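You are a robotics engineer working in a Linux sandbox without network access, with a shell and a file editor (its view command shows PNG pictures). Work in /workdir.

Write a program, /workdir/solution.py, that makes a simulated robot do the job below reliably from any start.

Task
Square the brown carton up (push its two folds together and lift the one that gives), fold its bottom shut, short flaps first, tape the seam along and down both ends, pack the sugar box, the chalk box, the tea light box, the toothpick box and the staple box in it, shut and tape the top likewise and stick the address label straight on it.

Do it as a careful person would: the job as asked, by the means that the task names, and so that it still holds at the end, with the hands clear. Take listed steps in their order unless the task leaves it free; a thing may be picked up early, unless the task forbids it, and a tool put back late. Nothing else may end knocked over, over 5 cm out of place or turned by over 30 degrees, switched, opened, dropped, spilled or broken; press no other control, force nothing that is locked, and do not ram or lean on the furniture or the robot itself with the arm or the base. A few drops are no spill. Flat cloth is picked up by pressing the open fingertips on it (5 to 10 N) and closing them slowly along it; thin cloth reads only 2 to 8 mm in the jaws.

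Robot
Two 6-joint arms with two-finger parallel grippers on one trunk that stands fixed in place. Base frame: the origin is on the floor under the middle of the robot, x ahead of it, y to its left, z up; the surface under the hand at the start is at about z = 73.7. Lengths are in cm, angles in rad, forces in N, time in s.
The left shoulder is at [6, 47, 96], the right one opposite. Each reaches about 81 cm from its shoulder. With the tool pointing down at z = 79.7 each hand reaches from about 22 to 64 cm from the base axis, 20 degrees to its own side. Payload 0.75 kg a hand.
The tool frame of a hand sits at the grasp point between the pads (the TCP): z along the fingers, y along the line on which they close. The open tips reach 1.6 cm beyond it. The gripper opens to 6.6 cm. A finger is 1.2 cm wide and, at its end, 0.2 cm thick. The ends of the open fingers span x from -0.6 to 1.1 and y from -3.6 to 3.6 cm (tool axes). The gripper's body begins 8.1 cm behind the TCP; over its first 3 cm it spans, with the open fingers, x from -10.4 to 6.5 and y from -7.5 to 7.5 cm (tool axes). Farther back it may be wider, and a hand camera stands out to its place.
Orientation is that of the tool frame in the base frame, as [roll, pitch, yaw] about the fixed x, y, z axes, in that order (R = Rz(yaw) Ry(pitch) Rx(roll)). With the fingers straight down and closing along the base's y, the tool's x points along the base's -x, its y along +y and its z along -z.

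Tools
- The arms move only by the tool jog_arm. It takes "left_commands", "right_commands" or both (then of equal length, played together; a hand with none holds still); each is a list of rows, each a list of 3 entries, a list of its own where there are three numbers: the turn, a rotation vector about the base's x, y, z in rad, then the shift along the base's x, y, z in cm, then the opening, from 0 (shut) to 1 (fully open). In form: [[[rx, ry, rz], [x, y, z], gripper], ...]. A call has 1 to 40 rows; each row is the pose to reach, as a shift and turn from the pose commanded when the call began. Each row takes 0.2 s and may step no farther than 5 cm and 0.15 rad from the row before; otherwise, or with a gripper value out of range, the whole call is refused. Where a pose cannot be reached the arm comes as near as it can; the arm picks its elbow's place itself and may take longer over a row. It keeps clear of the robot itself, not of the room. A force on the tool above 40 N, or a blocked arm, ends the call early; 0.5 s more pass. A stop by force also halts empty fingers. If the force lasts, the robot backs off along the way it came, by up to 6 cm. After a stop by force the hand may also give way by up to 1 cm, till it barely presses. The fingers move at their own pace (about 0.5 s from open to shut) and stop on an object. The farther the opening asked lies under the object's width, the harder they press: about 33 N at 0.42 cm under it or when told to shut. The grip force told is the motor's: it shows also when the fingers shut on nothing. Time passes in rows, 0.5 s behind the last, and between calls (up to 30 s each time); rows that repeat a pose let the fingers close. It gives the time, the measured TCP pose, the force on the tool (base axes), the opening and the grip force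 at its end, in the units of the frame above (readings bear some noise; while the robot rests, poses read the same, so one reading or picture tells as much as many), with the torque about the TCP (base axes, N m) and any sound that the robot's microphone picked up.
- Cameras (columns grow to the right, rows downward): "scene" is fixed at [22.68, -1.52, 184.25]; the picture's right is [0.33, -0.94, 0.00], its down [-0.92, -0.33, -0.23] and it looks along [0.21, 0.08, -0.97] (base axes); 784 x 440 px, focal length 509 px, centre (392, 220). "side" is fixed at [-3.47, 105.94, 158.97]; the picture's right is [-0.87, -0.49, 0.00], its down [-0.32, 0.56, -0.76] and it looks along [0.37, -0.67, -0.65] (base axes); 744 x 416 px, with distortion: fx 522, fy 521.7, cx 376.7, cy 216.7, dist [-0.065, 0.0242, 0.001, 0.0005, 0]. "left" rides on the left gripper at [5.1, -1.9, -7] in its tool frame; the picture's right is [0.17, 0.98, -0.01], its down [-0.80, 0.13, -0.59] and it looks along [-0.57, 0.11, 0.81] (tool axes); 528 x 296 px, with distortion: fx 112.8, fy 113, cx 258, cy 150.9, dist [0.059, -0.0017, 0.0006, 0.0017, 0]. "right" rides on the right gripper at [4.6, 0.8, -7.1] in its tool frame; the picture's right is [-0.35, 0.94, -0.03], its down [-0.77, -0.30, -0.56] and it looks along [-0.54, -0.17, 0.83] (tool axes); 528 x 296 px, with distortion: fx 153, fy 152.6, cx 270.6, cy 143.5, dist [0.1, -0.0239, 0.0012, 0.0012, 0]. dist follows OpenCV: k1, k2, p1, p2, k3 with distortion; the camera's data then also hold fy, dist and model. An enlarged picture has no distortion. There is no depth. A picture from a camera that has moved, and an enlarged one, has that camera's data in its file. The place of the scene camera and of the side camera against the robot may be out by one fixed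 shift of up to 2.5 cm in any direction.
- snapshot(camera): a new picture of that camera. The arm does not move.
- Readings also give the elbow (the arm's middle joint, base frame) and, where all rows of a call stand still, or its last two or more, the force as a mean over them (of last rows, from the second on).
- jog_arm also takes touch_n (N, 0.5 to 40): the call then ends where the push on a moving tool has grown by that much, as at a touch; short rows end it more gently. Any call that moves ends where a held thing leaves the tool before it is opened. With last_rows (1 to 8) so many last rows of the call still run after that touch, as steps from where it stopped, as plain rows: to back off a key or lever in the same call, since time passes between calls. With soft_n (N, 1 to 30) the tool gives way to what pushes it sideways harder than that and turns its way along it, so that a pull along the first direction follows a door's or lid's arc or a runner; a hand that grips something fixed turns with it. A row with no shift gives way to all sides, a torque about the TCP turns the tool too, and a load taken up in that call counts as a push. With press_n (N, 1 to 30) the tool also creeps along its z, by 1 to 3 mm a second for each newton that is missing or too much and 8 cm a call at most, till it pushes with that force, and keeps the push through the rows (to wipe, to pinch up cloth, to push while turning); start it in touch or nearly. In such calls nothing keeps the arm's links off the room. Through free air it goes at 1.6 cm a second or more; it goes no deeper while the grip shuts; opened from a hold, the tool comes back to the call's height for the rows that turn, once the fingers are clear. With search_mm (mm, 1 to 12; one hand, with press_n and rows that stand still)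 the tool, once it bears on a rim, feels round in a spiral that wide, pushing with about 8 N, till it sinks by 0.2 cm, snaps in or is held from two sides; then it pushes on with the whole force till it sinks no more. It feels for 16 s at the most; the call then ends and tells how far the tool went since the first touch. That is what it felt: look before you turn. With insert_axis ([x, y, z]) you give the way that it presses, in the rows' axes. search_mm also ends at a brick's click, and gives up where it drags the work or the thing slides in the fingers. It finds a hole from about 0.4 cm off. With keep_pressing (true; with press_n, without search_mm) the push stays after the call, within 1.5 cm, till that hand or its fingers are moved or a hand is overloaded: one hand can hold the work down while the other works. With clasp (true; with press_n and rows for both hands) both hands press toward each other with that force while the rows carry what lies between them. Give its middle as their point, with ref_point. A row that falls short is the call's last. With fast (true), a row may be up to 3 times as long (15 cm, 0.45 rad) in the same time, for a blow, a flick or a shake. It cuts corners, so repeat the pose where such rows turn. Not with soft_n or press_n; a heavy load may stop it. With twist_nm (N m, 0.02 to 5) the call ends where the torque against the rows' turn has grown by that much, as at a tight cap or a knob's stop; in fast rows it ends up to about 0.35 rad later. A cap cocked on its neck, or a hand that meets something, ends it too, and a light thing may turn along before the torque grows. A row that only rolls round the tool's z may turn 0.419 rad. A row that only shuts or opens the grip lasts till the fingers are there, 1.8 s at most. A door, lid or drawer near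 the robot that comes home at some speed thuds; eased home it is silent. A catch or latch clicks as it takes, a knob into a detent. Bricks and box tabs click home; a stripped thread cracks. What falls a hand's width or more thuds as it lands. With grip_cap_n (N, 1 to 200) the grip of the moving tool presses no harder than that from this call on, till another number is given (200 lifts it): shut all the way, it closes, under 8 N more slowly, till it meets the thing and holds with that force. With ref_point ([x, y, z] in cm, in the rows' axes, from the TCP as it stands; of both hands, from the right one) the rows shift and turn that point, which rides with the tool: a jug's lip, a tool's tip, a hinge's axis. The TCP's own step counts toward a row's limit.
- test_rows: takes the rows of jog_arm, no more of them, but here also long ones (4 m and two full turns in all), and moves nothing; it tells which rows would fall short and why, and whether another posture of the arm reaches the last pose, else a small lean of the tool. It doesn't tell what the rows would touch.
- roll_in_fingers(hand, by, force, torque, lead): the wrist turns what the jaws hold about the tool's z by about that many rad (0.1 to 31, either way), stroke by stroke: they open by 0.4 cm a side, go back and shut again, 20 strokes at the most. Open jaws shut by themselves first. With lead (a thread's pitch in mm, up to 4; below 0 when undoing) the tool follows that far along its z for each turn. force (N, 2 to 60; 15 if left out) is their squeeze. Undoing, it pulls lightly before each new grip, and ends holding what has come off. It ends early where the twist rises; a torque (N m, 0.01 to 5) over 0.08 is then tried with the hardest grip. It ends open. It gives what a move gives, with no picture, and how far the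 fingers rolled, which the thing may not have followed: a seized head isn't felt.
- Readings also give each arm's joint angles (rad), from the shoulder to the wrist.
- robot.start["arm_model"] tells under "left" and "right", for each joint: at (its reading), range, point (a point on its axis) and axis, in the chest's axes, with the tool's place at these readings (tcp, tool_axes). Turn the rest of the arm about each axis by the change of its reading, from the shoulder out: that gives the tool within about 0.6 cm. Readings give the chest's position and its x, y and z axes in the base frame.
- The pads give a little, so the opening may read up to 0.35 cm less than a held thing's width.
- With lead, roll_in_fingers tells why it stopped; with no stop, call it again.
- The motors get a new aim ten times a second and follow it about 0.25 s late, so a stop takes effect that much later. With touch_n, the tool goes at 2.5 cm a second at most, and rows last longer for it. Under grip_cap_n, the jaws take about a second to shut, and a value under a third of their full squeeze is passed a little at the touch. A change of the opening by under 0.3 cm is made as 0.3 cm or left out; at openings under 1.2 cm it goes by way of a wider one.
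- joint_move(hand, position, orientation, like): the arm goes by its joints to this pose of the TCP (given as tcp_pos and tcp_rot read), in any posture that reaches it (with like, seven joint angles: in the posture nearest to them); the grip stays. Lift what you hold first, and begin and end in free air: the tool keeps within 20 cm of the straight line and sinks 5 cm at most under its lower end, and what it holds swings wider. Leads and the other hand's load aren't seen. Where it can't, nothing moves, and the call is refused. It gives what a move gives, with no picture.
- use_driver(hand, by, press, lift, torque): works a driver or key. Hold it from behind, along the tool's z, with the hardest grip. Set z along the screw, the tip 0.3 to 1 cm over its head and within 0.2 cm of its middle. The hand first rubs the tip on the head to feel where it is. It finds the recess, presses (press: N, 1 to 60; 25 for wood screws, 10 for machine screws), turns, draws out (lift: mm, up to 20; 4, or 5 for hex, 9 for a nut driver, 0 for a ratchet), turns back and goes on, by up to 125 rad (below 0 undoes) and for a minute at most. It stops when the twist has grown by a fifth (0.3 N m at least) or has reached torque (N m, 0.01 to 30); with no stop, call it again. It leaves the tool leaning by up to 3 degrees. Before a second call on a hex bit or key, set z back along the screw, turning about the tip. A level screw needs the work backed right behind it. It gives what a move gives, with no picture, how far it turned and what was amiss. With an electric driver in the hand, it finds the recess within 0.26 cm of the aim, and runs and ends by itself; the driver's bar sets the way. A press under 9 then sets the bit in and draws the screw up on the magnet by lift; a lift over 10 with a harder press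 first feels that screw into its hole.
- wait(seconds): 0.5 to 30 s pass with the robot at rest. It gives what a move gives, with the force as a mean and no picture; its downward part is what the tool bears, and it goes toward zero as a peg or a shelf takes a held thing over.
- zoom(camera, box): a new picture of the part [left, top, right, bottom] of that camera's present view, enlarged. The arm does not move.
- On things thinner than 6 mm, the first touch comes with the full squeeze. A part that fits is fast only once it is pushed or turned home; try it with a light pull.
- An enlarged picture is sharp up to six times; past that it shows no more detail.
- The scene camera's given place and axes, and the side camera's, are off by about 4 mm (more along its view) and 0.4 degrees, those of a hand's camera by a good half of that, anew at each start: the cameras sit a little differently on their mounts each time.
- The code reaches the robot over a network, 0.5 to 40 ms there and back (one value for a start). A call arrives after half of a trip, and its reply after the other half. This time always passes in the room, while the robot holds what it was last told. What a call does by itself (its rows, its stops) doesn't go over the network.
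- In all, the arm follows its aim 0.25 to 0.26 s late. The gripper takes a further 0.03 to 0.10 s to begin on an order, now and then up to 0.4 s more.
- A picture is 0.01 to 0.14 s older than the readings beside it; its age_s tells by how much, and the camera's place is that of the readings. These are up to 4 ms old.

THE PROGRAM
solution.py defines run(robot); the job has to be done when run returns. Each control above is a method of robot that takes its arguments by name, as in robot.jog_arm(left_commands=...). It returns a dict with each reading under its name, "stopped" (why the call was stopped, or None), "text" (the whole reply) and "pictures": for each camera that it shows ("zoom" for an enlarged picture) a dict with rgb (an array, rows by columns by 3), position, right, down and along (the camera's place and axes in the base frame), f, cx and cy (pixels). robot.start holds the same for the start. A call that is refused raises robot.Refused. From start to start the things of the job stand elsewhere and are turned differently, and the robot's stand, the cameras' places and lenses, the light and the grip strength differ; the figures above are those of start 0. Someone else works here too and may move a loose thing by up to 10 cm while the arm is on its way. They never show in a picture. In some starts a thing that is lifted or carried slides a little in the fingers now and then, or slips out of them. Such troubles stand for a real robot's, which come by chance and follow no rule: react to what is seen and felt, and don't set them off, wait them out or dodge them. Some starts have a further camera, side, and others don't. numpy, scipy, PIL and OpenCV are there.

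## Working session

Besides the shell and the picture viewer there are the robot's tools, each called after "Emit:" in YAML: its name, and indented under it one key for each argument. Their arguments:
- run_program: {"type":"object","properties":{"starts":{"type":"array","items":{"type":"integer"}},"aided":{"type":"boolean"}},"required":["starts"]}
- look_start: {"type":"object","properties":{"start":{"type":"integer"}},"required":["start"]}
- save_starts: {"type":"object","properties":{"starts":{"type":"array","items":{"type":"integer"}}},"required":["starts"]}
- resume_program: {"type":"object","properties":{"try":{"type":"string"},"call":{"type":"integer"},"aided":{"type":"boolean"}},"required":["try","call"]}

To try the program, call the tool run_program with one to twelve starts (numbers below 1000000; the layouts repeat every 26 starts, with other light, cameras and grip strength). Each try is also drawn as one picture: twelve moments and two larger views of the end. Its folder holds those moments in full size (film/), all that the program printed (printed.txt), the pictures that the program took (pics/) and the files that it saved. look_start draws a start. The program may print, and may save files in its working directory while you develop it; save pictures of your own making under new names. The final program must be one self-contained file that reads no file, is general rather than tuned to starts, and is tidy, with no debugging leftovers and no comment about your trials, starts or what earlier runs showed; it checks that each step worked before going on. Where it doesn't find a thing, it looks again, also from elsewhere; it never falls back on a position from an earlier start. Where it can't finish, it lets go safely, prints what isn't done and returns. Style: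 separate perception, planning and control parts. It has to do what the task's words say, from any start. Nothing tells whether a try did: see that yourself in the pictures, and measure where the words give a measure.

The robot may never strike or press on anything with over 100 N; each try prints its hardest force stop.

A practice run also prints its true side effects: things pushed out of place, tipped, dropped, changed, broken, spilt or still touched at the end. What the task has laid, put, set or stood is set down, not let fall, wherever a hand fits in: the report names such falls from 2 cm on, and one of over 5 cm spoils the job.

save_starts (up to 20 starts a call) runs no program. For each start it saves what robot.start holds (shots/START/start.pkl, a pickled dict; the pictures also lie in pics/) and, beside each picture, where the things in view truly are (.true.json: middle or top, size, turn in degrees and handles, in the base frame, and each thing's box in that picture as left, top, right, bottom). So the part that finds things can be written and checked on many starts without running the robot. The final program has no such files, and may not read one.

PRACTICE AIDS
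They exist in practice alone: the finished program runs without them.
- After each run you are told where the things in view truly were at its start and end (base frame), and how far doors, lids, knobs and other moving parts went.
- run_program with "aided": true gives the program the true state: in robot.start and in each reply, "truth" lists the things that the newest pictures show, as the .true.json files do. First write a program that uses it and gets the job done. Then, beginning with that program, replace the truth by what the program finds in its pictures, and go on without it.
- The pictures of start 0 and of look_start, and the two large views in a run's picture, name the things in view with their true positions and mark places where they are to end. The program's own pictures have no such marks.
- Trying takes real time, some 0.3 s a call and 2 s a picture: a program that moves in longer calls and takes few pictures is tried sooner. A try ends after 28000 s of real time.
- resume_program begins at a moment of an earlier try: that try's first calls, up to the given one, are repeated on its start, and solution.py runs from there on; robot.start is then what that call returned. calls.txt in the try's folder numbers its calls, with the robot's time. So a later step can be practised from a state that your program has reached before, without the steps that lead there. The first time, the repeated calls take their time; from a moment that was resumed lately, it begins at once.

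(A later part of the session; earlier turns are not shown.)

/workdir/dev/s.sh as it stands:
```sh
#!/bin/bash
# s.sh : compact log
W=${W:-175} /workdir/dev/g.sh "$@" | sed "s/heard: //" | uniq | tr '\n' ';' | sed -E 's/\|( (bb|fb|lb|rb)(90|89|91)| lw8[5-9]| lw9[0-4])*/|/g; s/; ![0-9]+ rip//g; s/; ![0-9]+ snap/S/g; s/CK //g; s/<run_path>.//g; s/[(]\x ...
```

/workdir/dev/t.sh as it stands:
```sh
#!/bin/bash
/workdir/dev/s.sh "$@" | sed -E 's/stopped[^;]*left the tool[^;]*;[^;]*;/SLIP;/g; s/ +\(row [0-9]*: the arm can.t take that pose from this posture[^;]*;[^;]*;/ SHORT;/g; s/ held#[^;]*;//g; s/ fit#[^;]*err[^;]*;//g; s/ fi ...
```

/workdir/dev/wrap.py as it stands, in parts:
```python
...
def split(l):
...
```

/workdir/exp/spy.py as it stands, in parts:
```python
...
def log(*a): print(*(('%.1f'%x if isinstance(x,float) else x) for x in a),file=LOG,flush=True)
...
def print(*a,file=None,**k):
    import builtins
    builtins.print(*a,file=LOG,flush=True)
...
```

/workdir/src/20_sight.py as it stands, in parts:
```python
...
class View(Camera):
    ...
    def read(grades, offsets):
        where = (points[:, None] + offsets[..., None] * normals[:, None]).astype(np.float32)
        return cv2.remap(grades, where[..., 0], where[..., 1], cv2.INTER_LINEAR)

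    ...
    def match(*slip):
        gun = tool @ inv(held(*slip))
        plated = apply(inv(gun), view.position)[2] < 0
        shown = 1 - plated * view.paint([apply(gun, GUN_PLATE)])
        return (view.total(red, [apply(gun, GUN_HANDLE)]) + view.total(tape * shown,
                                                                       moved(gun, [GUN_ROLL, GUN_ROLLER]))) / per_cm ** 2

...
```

Emit:
run_program:
  starts: [1073,1074,1075,1076,1077,1078,1079,1080,1081,1082,1083,1084]
  aided: true

```text
start 1073: the program ran to its end; ended at 1873 s after 814 calls; force stops 0; side effects: none; picture: runs/162_start1073/film.png
truly, at the start (base frame, cm): brown carton middle [42.8, 5.7, 73.6], turned -93.0 degrees; sugar box middle [67.3, 24.2, 75.2], turned -60.0 degrees; brown carton inside top [38.3, 5.8, 81.3], turned -93.0 degrees; chalk box middle [44.7, 50.3, 74.5], turned -121.0 degrees; tea light box middle [55.2, 46.8, 75.1], turned 3.0 degrees; toothpick box middle [61.0, 15.5, 75.1], turned 62.0 degrees; staple box middle [44.6, 26.9, 74.7], turned -178.0 degrees; address label middle [33.5, -43.5, 80.9], turned -90.0 degrees; brown carton back bottom flap middle [33.2, -8.9, 74.5], turned to 0.1 degrees (shut 90.0, open 0.0); brown carton back wall middle [42.1, -9.3, 74.5], turned to 178.0 degrees (shut 90.0, open 0.0); brown carton front bottom flap middle [33.9, 6.1, 73.6], turned to 0.0 degrees (shut 90.0, open 0.0); brown carton left bottom flap middle [34.4, 9.1, 74.3], turned to 0.0 degrees (shut 90.0, open 0.0); brown carton left wall middle [42.9, 8.7, 74.3], turned to 2.0 degrees (shut 90.0, open 0.0); brown carton back top flap middle [51.0, -9.7, 74.5], turned to 0.0 degrees (shut 90.0, open 0.0); brown carton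 front top flap middle [51.6, 5.3, 73.6], turned to 0.0 degrees (shut 90.0, open 0.0); brown carton left top flap middle [51.4, 8.3, 74.3], turned to 0.0 degrees (shut 90.0, open 0.0)
truly, at the end (base frame, cm): brown carton middle [46.4, 9.2, 78.6], turned -36.0 degrees; sugar box middle [41.0, 2.4, 75.5], turned -124.0 degrees; brown carton inside top [41.9, 2.9, 74.2], turned -36.0 degrees; chalk box middle [41.6, 3.2, 78.4], turned 55.0 degrees; tea light box middle [46.2, -1.8, 75.8], turned -124.0 degrees; toothpick box middle [34.7, 6.8, 75.8], turned 57.0 degrees; staple box middle [42.4, 4.4, 80.8], turned 55.0 degrees; address label middle [40.0, 0.6, 83.9], turned 54.0 degrees
truly, parts that move: brown carton back bottom flap turns from 90 (shut) to 0 (open) degrees: 0.1 at the start, 0.1 to 90.3 on the way, 90 at the end; brown carton back wall turns from 90 (shut) to 0 (open) degrees: 178 at the start, 45 to 178 on the way, 87.7 at the end; brown carton front bottom flap turns from 90 (shut) to 0 (open) degrees: 0 at the start, 0 to 90.3 on the way, 90 at the end; brown carton left bottom flap turns from 90 (shut) to 0 (open) degrees: 0 at the start, -13.3 to 128.4 on the way, 89.7 at the end; brown carton left wall turns from 90 (shut) to 0 (open) degrees: 2 at the start, 2 to 135 on the way, 92.3 at the end; brown carton back top flap turns from 90 (shut) to 0 (open) degrees: 0 at the start, -98 to 90.3 on the way, 90.3 at the end; brown carton front top flap turns from 90 (shut) to 0 (open) degrees: 0 at the start, -4.4 to 90.3 on the way, 90.2 at the end; brown carton left top flap turns from 90 (shut) to 0 (open) degrees: 0 at the start, -12.5 to 128.4 on the way, 90 at the end

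start 1074: the program ran to its end; ended at 1984 s after 877 calls; force stops 0; side effects: none; picture: runs/162_start1074/film.png
truly, at the start (base frame, cm): brown carton middle [41.4, 16.9, 75.0], turned -95.0 degrees; sugar box middle [42.0, 39.1, 76.6], turned 71.0 degrees; brown carton inside top [36.9, 17.3, 82.7], turned -95.0 degrees; chalk box middle [69.9, 18.6, 75.9], turned -6.0 degrees; tea light box middle [60.2, 28.2, 76.5], turned -22.0 degrees; toothpick box middle [73.2, 31.4, 76.5], turned 80.0 degrees; staple box middle [54.7, 52.5, 76.1], turned 83.0 degrees; address label middle [40.8, -36.7, 82.3], turned -79.0 degrees; brown carton back bottom flap middle [31.3, 2.7, 75.9], turned to 0.0 degrees (shut 90.0, open 0.0); brown carton back wall middle [40.2, 2.0, 75.9], turned to 178.0 degrees (shut 90.0, open 0.0); brown carton front bottom flap middle [32.5, 17.6, 75.0], turned to 0.0 degrees (shut 90.0, open 0.0); brown carton left bottom flap middle [33.1, 20.6, 75.7], turned to 0.0 degrees (shut 90.0, open 0.0); brown carton back top flap middle [49.1, 1.3, 75.9], turned to 0.0 degrees (shut 90.0, open 0.0); brown carton left wall middle [41.6, 19.9, 75.7], turned to 2.0 degrees (shut 90.0, open 0.0); brown carton front top flap middle [50.2, 16.2, 75.0], turned to 0.0 degrees (shut 90.0, open 0.0); brown carton left top flap middle [50.1, 19.2, 75.7], turned to 0.0 degrees (shut 90.0, open 0.0)
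truly, at the end (base frame, cm): brown carton middle [45.4, 10.4, 80.1], turned -39.0 degrees; sugar box middle [39.9, 4.0, 77.0], turned -128.0 degrees; brown carton inside top [40.6, 4.5, 75.6], turned -39.0 degrees; chalk box middle [40.0, 3.7, 79.9], turned -128.0 degrees; tea light box middle [45.8, -0.1, 77.2], turned -116.0 degrees; toothpick box middle [33.7, 8.7, 77.3], turned 51.0 degrees; staple box middle [41.3, 5.5, 82.3], turned -128.0 degrees; address label middle [39.0, 2.2, 85.3], turned 50.0 degrees
truly, parts that move: brown carton back bottom flap turns from 90 (shut) to 0 (open) degrees: 0 at the start, -1.5 to 90.3 on the way, 90 at the end; brown carton back wall turns from 90 (shut) to 0 (open) degrees: 178 at the start, 45 to 178 on the way, 90.1 at the end; brown carton front bottom flap turns from 90 (shut) to 0 (open) degrees: 0 at the start, -0.4 to 90.3 on the way, 90 at the end; brown carton left bottom flap turns from 90 (shut) to 0 (open) degrees: 0 at the start, -14.9 to 125.3 on the way, 89.7 at the end; brown carton back top flap turns from 90 (shut) to 0 (open) degrees: 0 at the start, -96.3 to 90.3 on the way, 90.3 at the end; brown carton left wall turns from 90 (shut) to 0 (open) degrees: 2 at the start, 2 to 135 on the way, 89.9 at the end; brown carton front top flap turns from 90 (shut) to 0 (open) degrees: 0 at the start, -5.3 to 90.3 on the way, 90.2 at the end; brown carton left top flap turns from 90 (shut) to 0 (open) degrees: 0 at the start, -13.3 to 123.3 on the way, 90 at the end

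start 1075: the program ran to its end; ended at 1865 s after 812 calls; force stops 0; side effects: none; picture: runs/162_start1075/film.png
truly, at the start (base frame, cm): brown carton middle [42.6, 0.6, 74.3], turned -87.0 degrees; sugar box middle [60.5, 15.3, 76.0], turned -80.0 degrees; brown carton inside top [38.1, 0.4, 82.0], turned -87.0 degrees; chalk box middle [50.8, 35.6, 75.3], turned 78.0 degrees; tea light box middle [50.6, 21.2, 75.9], turned -54.0 degrees; toothpick box middle [32.3, 40.1, 75.9], turned -104.0 degrees; staple box middle [37.3, 17.7, 75.5], turned 85.0 degrees; address label middle [43.9, -49.4, 81.7], turned -87.0 degrees; brown carton back bottom flap middle [34.4, -14.7, 75.3], turned to 0.0 degrees (shut 90.0, open 0.0); brown carton back wall middle [43.3, -14.3, 75.3], turned to 178.0 degrees (shut 90.0, open 0.0); brown carton front bottom flap middle [33.7, 0.2, 74.3], turned to 0.0 degrees (shut 90.0, open 0.0); brown carton left bottom flap middle [33.9, 3.3, 75.0], turned to 0.0 degrees (shut 90.0, open 0.0); brown carton left wall middle [42.4, 3.6, 75.0], turned to 2.0 degrees (shut 90.0, open 0.0); brown carton back top flap middle [52.1, -13.9, 75.3], turned to 0.0 degrees (shut 90.0, open 0.0); brown carton left top flap middle [50.9, 4.0, 75.0], turned to 0.0 degrees (shut 90.0, open 0.0); brown carton front top flap middle [51.4, 1.0, 74.3], turned to 0.0 degrees (shut 90.0, open 0.0)
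truly, at the end (base frame, cm): brown carton middle [45.0, 9.9, 79.4], turned -36.0 degrees; sugar box middle [39.9, 3.4, 76.3], turned -125.0 degrees; brown carton inside top [40.5, 3.6, 74.9], turned -36.0 degrees; chalk box middle [40.1, 3.6, 79.2], turned 55.0 degrees; tea light box middle [45.5, -0.6, 76.6], turned -125.0 degrees; toothpick box middle [33.5, 7.9, 76.6], turned -127.0 degrees; staple box middle [41.1, 5.3, 81.6], turned 56.0 degrees; address label middle [39.0, 1.2, 84.7], turned 54.0 degrees
truly, parts that move: brown carton back bottom flap turns from 90 (shut) to 0 (open) degrees: 0 at the start, -1.5 to 90.3 on the way, 90 at the end; brown carton back wall turns from 90 (shut) to 0 (open) degrees: 178 at the start, 45 to 178 on the way, 88.4 at the end; brown carton front bottom flap turns from 90 (shut) to 0 (open) degrees: 0 at the start, 0 to 90.3 on the way, 90 at the end; brown carton left bottom flap turns from 90 (shut) to 0 (open) degrees: 0 at the start, -13.9 to 126.4 on the way, 89.7 at the end; brown carton left wall turns from 90 (shut) to 0 (open) degrees: 2 at the start, 2 to 135 on the way, 91.6 at the end; brown carton back top flap turns from 90 (shut) to 0 (open) degrees: 0 at the start, -95.8 to 90.3 on the way, 90.3 at the end; brown carton left top flap turns from 90 (shut) to 0 (open) degrees: 0 at the start, -12.8 to 128.2 on the way, 90 at the end; brown carton front top flap turns from 90 (shut) to 0 (open) degrees: 0 at the start, -4.5 to 90.3 on the way, 90.2 at the end

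start 1076: the simulator could not run this start; take another

start 1077: the program ran to its end; ended at 1734 s after 720 calls; force stops 0; side effects: none; picture: runs/162_start1077/film.png
truly, at the start (base frame, cm): brown carton middle [42.0, 7.6, 73.9], turned -97.0 degrees; sugar box middle [54.4, 48.4, 75.6], turned -65.0 degrees; brown carton inside top [37.6, 8.1, 81.6], turned -97.0 degrees; chalk box middle [47.6, 29.0, 74.9], turned -57.0 degrees; tea light box middle [63.1, 10.0, 75.5], turned 108.0 degrees; toothpick box middle [38.4, 37.5, 75.5], turned 22.0 degrees; staple box middle [61.8, 30.2, 75.1], turned 144.0 degrees; address label middle [53.1, -44.1, 81.3], turned -101.0 degrees; brown carton back bottom flap middle [31.4, -6.2, 74.9], turned to 0.0 degrees (shut 90.0, open 0.0); brown carton back wall middle [40.2, -7.3, 74.9], turned to 178.0 degrees (shut 90.0, open 0.0); brown carton front bottom flap middle [33.2, 8.7, 73.9], turned to 0.0 degrees (shut 90.0, open 0.0); brown carton left bottom flap middle [33.9, 11.6, 74.6], turned to 0.0 degrees (shut 90.0, open 0.0); brown carton back top flap middle [49.0, -8.4, 74.9], turned to 0.0 degrees (shut 90.0, open 0.0); brown carton left wall middle [42.4, 10.6, 74.6], turned to 2.0 degrees (shut 90.0, open 0.0); red tape gun middle [43.8, -26.3, 76.7], turned 23.0 degrees; brown carton front top flap middle [50.8, 6.5, 73.9], turned to 0.0 degrees (shut 90.0, open 0.0)
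truly, at the end (base frame, cm): brown carton middle [45.3, 11.0, 79.0], turned -37.0 degrees; sugar box middle [39.7, 4.5, 75.9], turned -127.0 degrees; brown carton inside top [40.6, 4.9, 74.5], turned -37.0 degrees; chalk box middle [40.0, 4.7, 78.8], turned -127.0 degrees; tea light box middle [45.0, 0.5, 76.2], turned -127.0 degrees; toothpick box middle [33.4, 9.0, 76.2], turned -128.0 degrees; staple box middle [41.4, 6.6, 81.2], turned -128.0 degrees; address label middle [39.1, 2.1, 84.3], turned 55.0 degrees
truly, parts that move: brown carton back bottom flap turns from 90 (shut) to 0 (open) degrees: 0 at the start, 0 to 90.3 on the way, 90 at the end; brown carton back wall turns from 90 (shut) to 0 (open) degrees: 178 at the start, 45 to 178 on the way, 89.4 at the end; brown carton front bottom flap turns from 90 (shut) to 0 (open) degrees: 0 at the start, 0 to 90.3 on the way, 90 at the end; brown carton left bottom flap turns from 90 (shut) to 0 (open) degrees: 0 at the start, -13.7 to 126.9 on the way, 89.7 at the end; brown carton back top flap turns from 90 (shut) to 0 (open) degrees: 0 at the start, -96.3 to 90.3 on the way, 90.2 at the end; brown carton left wall turns from 90 (shut) to 0 (open) degrees: 2 at the start, 2 to 135 on the way, 90.6 at the end; brown carton front top flap turns from 90 (shut) to 0 (open) degrees: 0 at the start, -4.7 to 90.3 on the way, 90.1 at the end; brown carton left top flap turns from 90 (shut) to 0 (open) degrees: 0 at the start, -13.5 to 124.1 on the way, 89.9 at the end

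start 1078: the simulator could not run this start; take another

start 1079: the program ran to its end; ended at 1848 s after 844 calls; force stops 0; side effects: none; picture: runs/162_start1079/film.png
truly, at the start (base frame, cm): brown carton middle [45.8, 6.3, 73.3], turned -92.0 degrees; sugar box middle [59.3, 35.3, 74.9], turned -153.0 degrees; brown carton inside top [41.4, 6.4, 80.9], turned -92.0 degrees; chalk box middle [45.0, 36.5, 74.2], turned -11.0 degrees; tea light box middle [64.6, 24.2, 74.8], turned -24.0 degrees; toothpick box middle [44.9, 26.9, 74.8], turned 89.0 degrees; staple box middle [40.8, 43.8, 74.4], turned -166.0 degrees; address label middle [42.9, -43.7, 80.6], turned -92.0 degrees; brown carton back bottom flap middle [36.4, -8.4, 74.2], turned to 0.0 degrees (shut 90.0, open 0.0); brown carton front bottom flap middle [36.9, 6.6, 73.3], turned to 0.0 degrees (shut 90.0, open 0.0); brown carton left bottom flap middle [37.4, 9.6, 73.9], turned to 0.0 degrees (shut 90.0, open 0.0); brown carton back wall middle [45.2, -8.7, 74.2], turned to 178.0 degrees (shut 90.0, open 0.0); brown carton left wall middle [45.9, 9.3, 73.9], turned to 2.0 degrees (shut 90.0, open 0.0); brown carton back top flap middle [54.1, -9.1, 74.2], turned to 0.0 degrees (shut 90.0, open 0.0); brown carton front top flap middle [54.7, 5.9, 73.3], turned to 0.0 degrees (shut 90.0, open 0.0); brown carton left top flap middle [54.4, 8.9, 73.9], turned to 0.0 degrees (shut 90.0, open 0.0)
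truly, at the end (base frame, cm): brown carton middle [45.5, 10.8, 78.3], turned -37.0 degrees; sugar box middle [40.2, 4.3, 75.2], turned 53.0 degrees; brown carton inside top [40.9, 4.7, 73.9], turned -37.0 degrees; chalk box middle [40.4, 4.7, 78.1], turned -126.0 degrees; tea light box middle [45.6, 0.2, 75.5], turned -126.0 degrees; toothpick box middle [33.8, 9.2, 75.5], turned 51.0 degrees; staple box middle [41.5, 6.2, 80.5], turned 53.0 degrees; address label middle [39.0, 2.3, 83.6], turned 53.0 degrees
truly, parts that move: brown carton back bottom flap turns from 90 (shut) to 0 (open) degrees: 0 at the start, -0.2 to 90.3 on the way, 90 at the end; brown carton front bottom flap turns from 90 (shut) to 0 (open) degrees: 0 at the start, 0 to 90.3 on the way, 90 at the end; brown carton left bottom flap turns from 90 (shut) to 0 (open) degrees: 0 at the start, -14 to 128.7 on the way, 89.7 at the end; brown carton back wall turns from 90 (shut) to 0 (open) degrees: 178 at the start, 45 to 178 on the way, 88.1 at the end; brown carton left wall turns from 90 (shut) to 0 (open) degrees: 2 at the start, 2 to 135 on the way, 91.9 at the end; brown carton back top flap turns from 90 (shut) to 0 (open) degrees: 0 at the start, -94 to 90.3 on the way, 90.3 at the end; brown carton front top flap turns from 90 (shut) to 0 (open) degrees: 0 at the start, -4.8 to 90.3 on the way, 90.2 at the end; brown carton left top flap turns from 90 (shut) to 0 (open) degrees: 0 at the start, -13.6 to 126.2 on the way, 90 at the end

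start 1080: the program ran to its end; ended at 1832 s after 795 calls; force stops 0; side effects: none; picture: runs/162_start1080/film.png
truly, at the start (base frame, cm): brown carton middle [43.1, 7.3, 74.3], turned -103.0 degrees; sugar box middle [61.7, 14.7, 75.9], turned -65.0 degrees; brown carton inside top [38.8, 8.2, 82.0], turned -103.0 degrees; chalk box middle [55.7, 49.0, 75.2], turned 105.0 degrees; tea light box middle [50.8, 22.8, 75.8], turned -112.0 degrees; toothpick box middle [54.8, 34.7, 75.8], turned -123.0 degrees; staple box middle [42.2, 31.5, 75.4], turned 32.0 degrees; address label middle [35.7, -41.6, 81.6], turned -137.0 degrees; brown carton back bottom flap middle [31.2, -5.4, 75.2], turned to 0.0 degrees (shut 90.0, open 0.0); brown carton left bottom flap middle [35.5, 12.1, 75.0], turned to 0.0 degrees (shut 90.0, open 0.0); brown carton left wall middle [43.8, 10.2, 75.0], turned to 2.0 degrees (shut 90.0, open 0.0); brown carton back wall middle [39.8, -7.4, 75.2], turned to 178.0 degrees (shut 90.0, open 0.0); brown carton front bottom flap middle [34.4, 9.2, 74.3], turned to 0.0 degrees (shut 90.0, open 0.0); brown carton left top flap middle [52.1, 8.3, 75.0], turned to 0.0 degrees (shut 90.0, open 0.0); brown carton back top flap middle [48.5, -9.3, 75.2], turned to 0.0 degrees (shut 90.0, open 0.0); brown carton front top flap middle [51.8, 5.3, 74.3], turned to 0.0 degrees (shut 90.0, open 0.0)
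truly, at the end (base frame, cm): brown carton middle [46.2, 10.3, 79.4], turned -37.0 degrees; sugar box middle [40.8, 3.5, 76.3], turned -126.0 degrees; brown carton inside top [41.6, 4.2, 74.9], turned -37.0 degrees; chalk box middle [41.4, 3.9, 79.2], turned 55.0 degrees; tea light box middle [47.0, 0.1, 76.5], turned -125.0 degrees; toothpick box middle [34.4, 8.2, 76.6], turned 51.0 degrees; staple box middle [42.6, 5.6, 81.6], turned -126.0 degrees; address label middle [40.2, 1.5, 84.6], turned 54.0 degrees
truly, parts that move: brown carton back bottom flap turns from 90 (shut) to 0 (open) degrees: 0 at the start, -1 to 90.3 on the way, 90 at the end; brown carton left bottom flap turns from 90 (shut) to 0 (open) degrees: 0 at the start, -14.8 to 128 on the way, 89.7 at the end; brown carton left wall turns from 90 (shut) to 0 (open) degrees: 2 at the start, 2 to 135 on the way, 91.2 at the end; brown carton back wall turns from 90 (shut) to 0 (open) degrees: 178 at the start, 45 to 178 on the way, 88.8 at the end; brown carton front bottom flap turns from 90 (shut) to 0 (open) degrees: 0 at the start, 0 to 90.3 on the way, 90 at the end; brown carton left top flap turns from 90 (shut) to 0 (open) degrees: 0 at the start, -13.6 to 129.1 on the way, 90 at the end; brown carton back top flap turns from 90 (shut) to 0 (open) degrees: 0 at the start, -96.2 to 90.3 on the way, 90.3 at the end; brown carton front top flap turns from 90 (shut) to 0 (open) degrees: 0 at the start, -5 to 90.3 on the way, 90.2 at the end

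start 1081: the program ran to its end; ended at 2095 s after 893 calls; force stops 0; side effects: none; picture: runs/162_start1081/film.png
truly, at the start (base frame, cm): brown carton middle [43.0, 25.5, 74.1], turned -85.0 degrees; sugar box middle [26.9, 59.3, 75.7], turned -95.0 degrees; brown carton inside top [38.6, 25.1, 81.8], turned -85.0 degrees; chalk box middle [51.5, 45.1, 75.0], turned -98.0 degrees; tea light box middle [28.4, 46.0, 75.6], turned -94.0 degrees; toothpick box middle [37.6, 54.4, 75.6], turned -74.0 degrees; staple box middle [24.7, 34.6, 75.2], turned 108.0 degrees; address label middle [44.2, -26.7, 81.4], turned -90.0 degrees; brown carton back bottom flap middle [35.5, 9.8, 75.0], turned to 0.0 degrees (shut 90.0, open 0.0); brown carton back wall middle [44.3, 10.6, 75.0], turned to 178.0 degrees (shut 90.0, open 0.0); brown carton front bottom flap middle [34.2, 24.7, 74.1], turned to 0.0 degrees (shut 90.0, open 0.0); brown carton left bottom flap middle [34.3, 27.8, 74.7], turned to 0.0 degrees (shut 90.0, open 0.0); red tape gun middle [49.5, -9.5, 76.8], turned 9.0 degrees; brown carton back top flap middle [53.2, 11.3, 75.0], turned to 0.0 degrees (shut 90.0, open 0.0); brown carton left wall middle [42.8, 28.5, 74.7], turned to 2.0 degrees (shut 90.0, open 0.0); brown carton left top flap middle [51.2, 29.2, 74.7], turned to 0.0 degrees (shut 90.0, open 0.0)
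truly, at the end (base frame, cm): brown carton middle [46.5, 17.8, 79.2], turned -40.0 degrees; sugar box middle [40.8, 11.4, 76.1], turned 52.0 degrees; brown carton inside top [41.5, 12.0, 74.7], turned -40.0 degrees; chalk box middle [41.1, 11.6, 79.0], turned 51.0 degrees; tea light box middle [45.9, 6.9, 76.3], turned -131.0 degrees; toothpick box middle [34.8, 16.6, 76.3], turned -132.0 degrees; staple box middle [42.3, 13.1, 81.4], turned 51.0 degrees; address label middle [39.5, 9.6, 84.4], turned 51.0 degrees
truly, parts that move: brown carton back bottom flap turns from 90 (shut) to 0 (open) degrees: 0 at the start, -1.5 to 90.3 on the way, 90 at the end; brown carton back wall turns from 90 (shut) to 0 (open) degrees: 178 at the start, 45 to 178 on the way, 88.8 at the end; brown carton front bottom flap turns from 90 (shut) to 0 (open) degrees: 0 at the start, -0.1 to 90.3 on the way, 90 at the end; brown carton left bottom flap turns from 90 (shut) to 0 (open) degrees: 0 at the start, -14 to 124.8 on the way, 89.7 at the end; brown carton back top flap turns from 90 (shut) to 0 (open) degrees: 0 at the start, -96.3 to 90.3 on the way, 90.2 at the end; brown carton left wall turns from 90 (shut) to 0 (open) degrees: 2 at the start, 2 to 135 on the way, 91.2 at the end; brown carton left top flap turns from 90 (shut) to 0 (open) degrees: 0 at the start, -12.7 to 124.1 on the way, 89.9 at the end; brown carton front top flap turns from 90 (shut) to 0 (open) degrees: 0 at the start, -5 to 90.3 on the way, 90.2 at the end

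start 1082: the program ran to its end; ended at 1888 s after 785 calls; force stops 0; side effects: none; picture: runs/162_start1082/film.png
truly, at the start (base frame, cm): brown carton middle [47.4, 14.0, 73.6], turned -100.0 degrees; sugar box middle [67.3, 17.7, 75.3], turned 91.0 degrees; brown carton inside top [43.0, 14.7, 81.3], turned -100.0 degrees; chalk box middle [39.8, 37.4, 74.6], turned 96.0 degrees; tea light box middle [31.5, 13.1, 75.2], turned 86.0 degrees; toothpick box middle [34.0, 28.6, 75.2], turned -34.0 degrees; staple box middle [52.9, 45.8, 74.8], turned -88.0 degrees; address label middle [55.0, -39.7, 81.0], turned -110.0 degrees; brown carton back bottom flap middle [36.1, 0.6, 74.5], turned to 0.0 degrees (shut 90.0, open 0.0); brown carton back wall middle [44.9, -0.8, 74.5], turned to 178.0 degrees (shut 90.0, open 0.0); brown carton front bottom flap middle [38.6, 15.4, 73.6], turned to 0.0 degrees (shut 90.0, open 0.0); brown carton left bottom flap middle [39.5, 18.3, 74.3], turned to 0.0 degrees (shut 90.0, open 0.0); brown carton back top flap middle [53.6, -2.3, 74.5], turned to 0.0 degrees (shut 90.0, open 0.0); brown carton left wall middle [47.9, 16.9, 74.3], turned to 2.0 degrees (shut 90.0, open 0.0); red tape gun middle [45.4, -24.2, 76.4], turned 10.0 degrees; brown carton front top flap middle [56.1, 12.5, 73.6], turned to 0.0 degrees (shut 90.0, open 0.0)
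truly, at the end (base frame, cm): brown carton middle [45.0, 11.0, 78.7], turned -41.0 degrees; sugar box middle [39.5, 4.8, 75.6], turned -131.0 degrees; brown carton inside top [40.0, 5.2, 74.2], turned -41.0 degrees; chalk box middle [39.5, 4.9, 78.5], turned 50.0 degrees; tea light box middle [43.8, 0.6, 75.9], turned 49.0 degrees; toothpick box middle [33.3, 9.6, 75.9], turned -131.0 degrees; staple box middle [40.6, 6.2, 80.9], turned -130.0 degrees; address label middle [38.3, 2.5, 84.0], turned 52.0 degrees
truly, parts that move: brown carton back bottom flap turns from 90 (shut) to 0 (open) degrees: 0 at the start, -0.4 to 90.3 on the way, 90 at the end; brown carton back wall turns from 90 (shut) to 0 (open) degrees: 178 at the start, 45 to 178 on the way, 90.5 at the end; brown carton front bottom flap turns from 90 (shut) to 0 (open) degrees: 0 at the start, 0 to 90.3 on the way, 90 at the end; brown carton left bottom flap turns from 90 (shut) to 0 (open) degrees: 0 at the start, -13.8 to 123.5 on the way, 89.7 at the end; brown carton back top flap turns from 90 (shut) to 0 (open) degrees: 0 at the start, -98.3 to 90.3 on the way, 90.3 at the end; brown carton left wall turns from 90 (shut) to 0 (open) degrees: 2 at the start, 2 to 135 on the way, 89.5 at the end; brown carton front top flap turns from 90 (shut) to 0 (open) degrees: 0 at the start, -5 to 90.3 on the way, 90.2 at the end; brown carton left top flap turns from 90 (shut) to 0 (open) degrees: 0 at the start, -13.2 to 123 on the way, 90 at the end

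start 1083: the program ran to its end; ended at 1770 s after 771 calls; force stops 0; side effects: none; picture: runs/162_start1083/film.png
truly, at the start (base frame, cm): brown carton middle [45.7, 2.5, 73.8], turned -80.0 degrees; sugar box middle [64.3, 25.3, 75.4], turned -65.0 degrees; brown carton inside top [41.3, 1.7, 81.5], turned -80.0 degrees; chalk box middle [52.6, 22.8, 74.7], turned -86.0 degrees; tea light box middle [45.8, 31.1, 75.3], turned -101.0 degrees; toothpick box middle [40.5, 44.0, 75.3], turned -41.0 degrees; staple box middle [55.0, 42.6, 74.9], turned 52.0 degrees; address label middle [52.6, -49.5, 81.2], turned -108.0 degrees; brown carton back bottom flap middle [39.6, -13.9, 74.7], turned to 0.0 degrees (shut 90.0, open 0.0); brown carton front bottom flap middle [36.9, 0.9, 73.8], turned to 0.0 degrees (shut 90.0, open 0.0); brown carton left bottom flap middle [36.8, 3.9, 74.5], turned to 0.0 degrees (shut 90.0, open 0.0); brown carton back wall middle [48.3, -12.3, 74.7], turned to 178.0 degrees (shut 90.0, open 0.0); brown carton left wall middle [45.1, 5.4, 74.5], turned to 2.0 degrees (shut 90.0, open 0.0); brown carton back top flap middle [57.1, -10.7, 74.7], turned to 0.0 degrees (shut 90.0, open 0.0); brown carton front top flap middle [54.4, 4.1, 73.8], turned to 0.0 degrees (shut 90.0, open 0.0); brown carton left top flap middle [53.5, 7.0, 74.5], turned to 0.0 degrees (shut 90.0, open 0.0)
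truly, at the end (base frame, cm): brown carton middle [47.0, 11.0, 78.9], turned -39.0 degrees; sugar box middle [41.4, 4.5, 75.8], turned -129.0 degrees; brown carton inside top [42.1, 5.1, 74.4], turned -39.0 degrees; chalk box middle [41.3, 4.3, 78.7], turned -129.0 degrees; tea light box middle [46.9, 0.4, 76.1], turned -129.0 degrees; toothpick box middle [35.6, 9.2, 76.1], turned -127.0 degrees; staple box middle [43.2, 6.9, 81.1], turned -127.0 degrees; address label middle [40.6, 2.3, 84.1], turned 52.0 degrees
truly, parts that move: brown carton back bottom flap turns from 90 (shut) to 0 (open) degrees: 0 at the start, -0.3 to 90.3 on the way, 90 at the end; brown carton front bottom flap turns from 90 (shut) to 0 (open) degrees: 0 at the start, 0 to 90.3 on the way, 90 at the end; brown carton left bottom flap turns from 90 (shut) to 0 (open) degrees: 0 at the start, -15.3 to 124.6 on the way, 89.7 at the end; brown carton back wall turns from 90 (shut) to 0 (open) degrees: 178 at the start, 45 to 178 on the way, 90.6 at the end; brown carton left wall turns from 90 (shut) to 0 (open) degrees: 2 at the start, 2 to 135 on the way, 89.4 at the end; brown carton back top flap turns from 90 (shut) to 0 (open) degrees: 0 at the start, -96.3 to 90.3 on the way, 90.3 at the end; brown carton front top flap turns from 90 (shut) to 0 (open) degrees: 0 at the start, -4.6 to 90.3 on the way, 90.2 at the end; brown carton left top flap turns from 90 (shut) to 0 (open) degrees: 0 at the start, -13.4 to 125.6 on the way, 90 at the end

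start 1084: the program ran to its end; ended at 1913 s after 831 calls; force stops 0; side effects: none; picture: runs/162_start1084/film.png
truly, at the start (base frame, cm): brown carton middle [46.1, 15.1, 74.0], turned -104.0 degrees; sugar box middle [58.1, 31.8, 75.6], turned 43.0 degrees; brown carton inside top [41.8, 16.2, 81.7], turned -104.0 degrees; chalk box middle [65.6, 15.1, 74.9], turned 61.0 degrees; tea light box middle [50.9, 48.5, 75.5], turned -110.0 degrees; toothpick box middle [45.1, 36.9, 75.5], turned 15.0 degrees; staple box middle [64.5, 41.4, 75.1], turned -37.0 degrees; address label middle [41.4, -36.5, 81.3], turned -104.0 degrees; brown carton back bottom flap middle [33.9, 2.7, 74.9], turned to 0.0 degrees (shut 90.0, open 0.0); brown carton left bottom flap middle [38.6, 20.1, 74.7], turned to 0.0 degrees (shut 90.0, open 0.0); brown carton back wall middle [42.5, 0.5, 74.9], turned to 178.0 degrees (shut 90.0, open 0.0); brown carton front bottom flap middle [37.5, 17.2, 74.0], turned to 0.0 degrees (shut 90.0, open 0.0); brown carton left wall middle [46.9, 18.0, 74.7], turned to 2.0 degrees (shut 90.0, open 0.0); red tape gun middle [38.6, -18.1, 76.7], turned 13.0 degrees; brown carton back top flap middle [51.1, -1.6, 74.9], turned to 0.0 degrees (shut 90.0, open 0.0); brown carton left top flap middle [55.1, 16.0, 74.7], turned to 0.0 degrees (shut 90.0, open 0.0)
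truly, at the end (base frame, cm): brown carton middle [45.3, 17.0, 79.1], turned -40.0 degrees; sugar box middle [39.5, 10.8, 76.0], turned -130.0 degrees; brown carton inside top [40.3, 11.2, 74.6], turned -40.0 degrees; chalk box middle [39.5, 10.6, 78.9], turned 49.0 degrees; tea light box middle [45.0, 6.3, 76.2], turned 50.0 degrees; toothpick box middle [34.0, 15.4, 76.3], turned 48.0 degrees; staple box middle [41.4, 12.8, 81.3], turned 48.0 degrees; address label middle [38.4, 9.0, 84.3], turned 49.0 degrees
truly, parts that move: brown carton back bottom flap turns from 90 (shut) to 0 (open) degrees: 0 at the start, -0.2 to 90.3 on the way, 90 at the end; brown carton left bottom flap turns from 90 (shut) to 0 (open) degrees: 0 at the start, -13.5 to 128.3 on the way, 89.7 at the end; brown carton back wall turns from 90 (shut) to 0 (open) degrees: 178 at the start, 45 to 178 on the way, 89 at the end; brown carton front bottom flap turns from 90 (shut) to 0 (open) degrees: 0 at the start, -0.1 to 90.3 on the way, 90 at the end; brown carton left wall turns from 90 (shut) to 0 (open) degrees: 2 at the start, 2 to 135 on the way, 91 at the end; brown carton back top flap turns from 90 (shut) to 0 (open) degrees: 0 at the start, -95.8 to 90.3 on the way, 90.3 at the end; brown carton left top flap turns from 90 (shut) to 0 (open) degrees: 0 at the start, -13.1 to 128.3 on the way, 90 at the end; brown carton front top flap turns from 90 (shut) to 0 (open) degrees: 0 at the start, -5.2 to 90.3 on the way, 90.2 at the end
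```

```bash
cd /workdir; dev/t.sh | cut -c1-500
```

```text
runs/162_start1073;69;134;197;285;MOVED#337 toothpick box [61 15.5 75.1] [54 19.2 75.1];541;590; !611 SLIP;again;720;775;799;label [-2.8 -0.5 5.3] 0.0 [83.8, 83.9]
runs/162_start1074;68;141;204;295;MOVED#348 toothpick box [73.2 31.4 76.5] [65.9 32.8 76.5];MOVED#386 toothpick box [65.9 32.8 76.5] [58.6 34.3 76.5];MOVED#566 staple box [54.7 52.5 76.1] [55 54.9 76.1];MOVED#567 staple box [55 54.9 76.1] [56.1 61.3 76.1];597;648; !665 SLIP;again; !751 right hand  (row 2: the arm would meet the robot's body; short by 2.2 cm and 0.087 rad) [-0.76, 0.9, 1.06, -1.03, 0.S; !759 right hand  (row 13: joint 6 at its end (1 is at the shoulder); short by 0.3 cm and 0.052
runs/162_start1075;70;153;216, rip;307; !465 SLIP;again;562;613; !632 right hand SHORT;719;773;797;label [-3.3 0.4 5.1] 0.0 [84.6, 84.7]
runs/162_start1076;65;123;186
runs/162_start1077;65;117;180;269;480;531; !602 right hand  (row 3: the arm would meet the robot's body; short by 2.1 cm and 0.105 rad) [-0.76, 0.93, 1.11, -1.33, 0S; !610 right hand  (row 14: joint 6 at its end (1 is at the shoulder); short by 0.4 cm and 0.052 rad) [1.44, -0.22, 1.74, ;632;685;706;label [-2.9 -0.8 5.2] 2.0 [84.2, 84.3]
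runs/162_start1078;65;MOVED#66 chalk box [54.5 22 75] [53.5 17.2 75];130
runs/162_start1079;76;145;208;301;572;623;726;784;826;label [-2.7 -0.2 5] 0.0 [83.5, 83.6]
runs/162_start1080;69;135;198;291; !486 SLIP;again;553;604;703;758;780;label [-2 -0.5 5.2] 1.0 [84.6, 84.7]
runs/162_start1081;70;w 31.9;again: a fingertip went over its fold.;w 32.6;again: a fingertip went over its fold.;192;255;345; !403 SLIP;again; !421 SLIP;again; !478 SLIP;again;615;666;776;836;877;label [-2.9 -0.5 4.9] 1.0 [84.4, 84.4]
runs/162_start1082;65;117;180;272;MOVED#392 sugar box [67.3 17.7 75.3] [60.5 18.5 75.3]; !441 SLIP;again;504;555; !569 SLIP;again;698;752;772;label [-3.6 -0.6 5.1] 3.0 [83.9, 84.0]
runs/162_start1083;69;106;180;271;512;574;677;734;756;label [-3 -0.9 5.1] 1.0 [84.1, 84.2]
runs/162_start1084;69;again: the fold did not give.;183;246, snap;336;MOVED#498 chalk box [65.6 15.1 74.9] [59.4 18.8 74.9];568;619;719;775;816;label [-2.9 0.1 5] -1.0 [84.3, 84.4];
```

```bash
cd /workdir; for s in 1076 1078; do ls runs/162_start$s | grep -v -E '^(p0|v0)'; tail -4 runs/162_start$s/log.txt | cut -c1-220; stat -c '%y' runs/162_start$s/log.txt; done; for s in 1073 1074 1075 1077 1079 1080; do stat -c '%y' runs/162_start$s/log.txt; done; df -h /workdir | tail -1; free -g | head -2; du -sh runs; tail -3 runs/162_start1074/log.txt | cut -c1-200; grep -B3 -A2 snap runs/162_start1084/log.txt | cut -c1-200 | head -12
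```

```text
ck_123.pkl
ck_186.pkl
ck_65.pkl
log.txt
pics
printed.txt
solution.py
#182 r [ 33.6   5.3 101.4] e [-0.2  0.   0. ] F [ 0  0 -2] o 6.6 | bb53 fb53 lb87 lw90 rb87 C[32.4 -5.2 86.6] -41 90
#183 l [ 19.6  74.6 104. ] e [ 9.6 -1.4 -2. ] F [-2 -3 -2] o 1.5 r [ 10.  -75.8 106. ] e [-0.   0.2  0. ] F [ 1 -5  3] o 6.6 |  C[32.4 -5.2 86.6] -41 90
#184 l [ 10.   76.  106.1] e [-0.   0.   0.1] F [ 0 -4 -3] o 1.5 r [ 10.  -75.8 106. ] e [-0.   0.2  0. ] F [ 1 -4  2] o 6.6 |  C[32.4 -5.2 86.6] -41 90
CK shut_bottom 186 t=436
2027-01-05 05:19:14.131193261 +0000
ck_130.pkl
ck_65.pkl
log.txt
pics
printed.txt
solution.py
#172 l [36.7 11.4 97. ] e [ 0.  -0.  -0.2] F [-2  2  0] o 0.3 | lb76 lw88 rb78 C[33.  -5.1 86.5] -38 90
#173 r [ 35.7   0.8 101.7] e [-0.2  0.3  0.1] F [-3 -4 -2] o 6.6 | lb76 lw87 rb78 C[33.1 -5.1 86.5] -38 90
#174 r [35.7  0.6 89.9] e [-0.1  0.1  0.3] F [-6 -6  1] o 6.6 | lb94 lw88 rb97 C[33.1 -5.1 86.5] -37 90
#175 l [34.2  8.7 95.8] e [0.4 0.3 0.1] F [0 3 2] o 0.3 | bb41 lb95 lw90 rb98 C[32.7 -5.3 86.7] -40 90
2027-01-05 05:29:10.604593065 +0000
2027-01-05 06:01:31.016510169 +0000
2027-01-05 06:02:50.388506778 +0000
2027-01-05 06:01:34.108510037 +0000
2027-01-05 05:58:46.628517192 +0000
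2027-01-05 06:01:48.328509429 +0000
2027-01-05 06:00:44.620512151 +0000
/dev/vda        252G   29G   53G  35% /
               total        used        free      shared  buff/cache   available
Mem:               3           0           2           0           1           3
27G	runs
#873 r [50.5 -8.4 84.6] e [-0.   0.4  0.2] F [-4 -2  1] o 6.6 | L[39.   2.2 85.3] 50 t0 C[45.4 10.4 80.1] 51
#874 | L[39.   2.2 85.3] 50 t0 C[45.4 10.4 80.1] 51
#876 r [ 10.3 -75.8 105.9] e [ 0.3  0.2 -0.1] F [ 0 -4  1] o 6.6 | L[39.   2.2 85.3] 50 t0 C[45.4 10.4 80.1] 51
#276 r [ 60.8 -19.5  90.1] e [ 0.1 -0.4 -0.6] F [ 11  -3 -10] o 2.2 | bb90 fb90 lb90 lw91 rb90 C[31.7 -5.  86.5] -42 90
  !276  heard: rip
#277 r [ 59.4 -16.9  92.4] e [-1.2  2.2 -0.1] F [ 5  3 -7] o 2.2 | bb90 fb90 lb90 lw91 rb90 C[31.7 -5.  86.5] -42 90
  !277  heard: rip, snap
r-RR
#278 r [ 61.5 -20.   91.7] e [ 0.1 -0.2 -0.2] F [-4 -2 -2] o 2.2 | bb90 fb90 lb90 lw91 rb90 C[31.7 -5.  86.5] -42 90
--
#321 l [ 43.7  11.3 112.4] e [-0.  -0.   0.1] F [ 0 -1 -3] o 0.0 | bb90 fb90 lb90 lw91 C[ 38.9 -11.5  86.5] -44 90
#322 l [  9.8  76.  106. ] e [-0.2  0.  -0. ] F [1 5 2] o 0.0 | bb90 fb90 lb90 lw91 C[ 38.9 -11.5  86.5] -44 90
#323 r [ 36.5   8.9 106.5] e [ 0.2 -0.1 -0.5] F [-2 -5 -2] o 2.2 | bb90 fb90 lb90 lw91 C[ 38.9 -11.5  86.5] -44 90
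  !323  heard: snap
#324 r [ 43.5 -31.1 115. ] e [ 0.1  0.2 -0.7] F [ 5  2 -4] o 2.2 | bb90 fb90 lb90 lw91 C[ 38.9 -11.5  86.5] -44 90
```

```bash
cd /workdir && for n in $(seq 1 139); do rm -rf runs/$(printf %03d $n)_start*/pics runs/${n}_start*/pics; done; du -sh runs; cat > /tmp/a.py <<'P'
import glob,re
for f in sorted(glob.glob('/workdir/runs/1[3-6]*_start*/log.txt')):
    L=open(f).read().split('\n')
    if not any('went over' in l or 'did not give' in l for l in L): continue
    out=[]
    for i,l in enumerate(L):
        if re.match(r'w \d',l):
            m=re.findall(r'e \[([^\]]*)\]',L[i-1]); e=[x.split()[1:] for x in m]
            out.append(l[2:]+'(%s)'%' '.join(','.join(x) for x in e)+('OVER |' if 'went over' in L[i+1] else 'NOGIVE |' if 'not give' in L[i+1] else ''))
    n=int(f.split('start')[1].split('/')[0]); print(f.split('/')[3],'L%d'%(n%26),' '.join(out))
P
python3 /tmp/a.py | cut -c1-330
```

```text
27G	runs
130_start29 L3 36.0(-0.,0. -0.1,-0.1) 36.1(0.1,-0. -0.8,0.3) 36.0(0.1,-0. 0.,-0.1)NOGIVE | 36.0(0.,-0.1 0.,-0.) 36.1(0.1,-0. -0.7,0.3) 36.0(0.2,-0. 0.1,0.)NOGIVE | 36.0(-0.1,0.1 0.1,0.5) 36.1(0.,0. -0.7,0.1) 36.0(0.1,0. 0.2,-0.)NOGIVE | 36.0(-0.1,0. -0.1,0.1) 35.1(0.1,-0.1 0.1,-0.)
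138_start41 L15 35.8(0.,0. 0.1,-0.2) 35.8(0.2,0.1 -0.9,0.3) 35.7(0.1,0.2 0.2,0.1)NOGIVE | 35.7(-0.1,0.1 0.1,-0.3) 35.6(0.3,0.1 -0.7,-0.) 35.7(0.,0.1 0.2,-0.2)NOGIVE | 33.8(-0.6,0.2 1.4,0.8)OVER | 35.8(-0.1,0.1 -0.1,-0.2) 34.7(0.,0.2 -0.1,0.2)
138_start92 L14 35.9(0.,0. 0.,-0.1) 36.0(0.1,-0. -0.8,0.2) 36.0(0.2,-0. -0.1,-0.2)NOGIVE | 35.9(0.,-0. 0.,0.3) 34.9(0.2,-0. 0.,0.1)
139_start64 L12 35.9(-0.,0. -0.1,-0.1) 35.9(0.1,-0. -1.,-0.2) 35.9(0.1,-0. 0.1,0.)NOGIVE | 35.9(0.1,0. 0.,-0.) 34.8(-0.,0.1 -0.2,-0.1)
140_start1002 L14 35.8(0.,-0. 0.2,-0.) 35.9(0.2,-0. -0.8,0.1) 34.1(0.2,0. 1.5,-0.1)NOGIVE | 33.1(-0.2,-0. 2.1,0.7)OVER | 31.9(-0.3,0.1 2.2,0.4)OVER | 35.8(-0.,0. 0.,-0.2) 34.8(0.1,0.1 -0.,-0.)
140_start1003 L15 35.7(-0.,0. -0.1,-0.1) 35.7(0.4,0.1 -0.8,0.1) 35.6(0.1,0.1 0.1,-0.3)NOGIVE | 35.6(-0.1,0. -0.,-0.1) 34.5(-0.1,0.1 0.,0.3)
149_start1034 L20 36.2(0.,-0.1 0.,-0.2) 36.1(-0.,-0.1 -1.3,-0.6) 36.1(0.1,-0.1 0.1,-0.5)NOGIVE | 36.2(-0.3,0.3 -0.1,-0.4) 35.1(-0.2,0.4 -0.4,-0.6)
155_start1061 L21 35.6(-0.1,0.3 0.1,-0.) 33.8(-0.3,0.4 0.5,0.3) 35.4(0.,-0. 0.1,0.8) 33.3(-0.6,0. 0.7,0.9) 35.3(-0.2,0.2 0.2,1.7)OVER | 35.2(-0.,0.1 0.3,1.7)OVER | 35.4(-0.1,0.1 0.2,1.6) 33.1(-0.8,0.2 1.,1.5)
156_start1061 L21 35.7(-0.3,0.5 -0.,0.1) 30.8(-2.3,0.8 1.5,0.1) 33.3(-1.7,0.9 0.8,0.2)NOGIVE | 35.8(-0.1,0.1 -0.,-0.) 34.7(-0.2,0.2 -0.1,-0.1)
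160_start1055 L15 32.4(-0.6,0.1 1.4,1.7)OVER |
161_start1055 L15 32.2(-0.6,0. 1.7,1.1)OVER | 35.7(-0.,0.1 0.,-0.3) 34.6(-0.1,0.1 -0.1,0.1)
162_start1081 L15 31.9(-0.7,-0. 1.8,1.5)OVER | 32.6(-0.6,0. 1.4,0.)OVER | 35.9(0.1,-0. 0.1,0.9) 34.8(-0.,-0. 0.1,0.5)
162_start1084 L18 35.8(-0.1,0.1 -0.,-0.1) 35.8(0.7,0.1 -0.6,-0.2) 35.8(0.,0.2 0.1,-0.1)NOGIVE | 35.7(-0.,0.2 -0.,-0.) 34.6(-0.1,0.2 -0.2,0.1)
```

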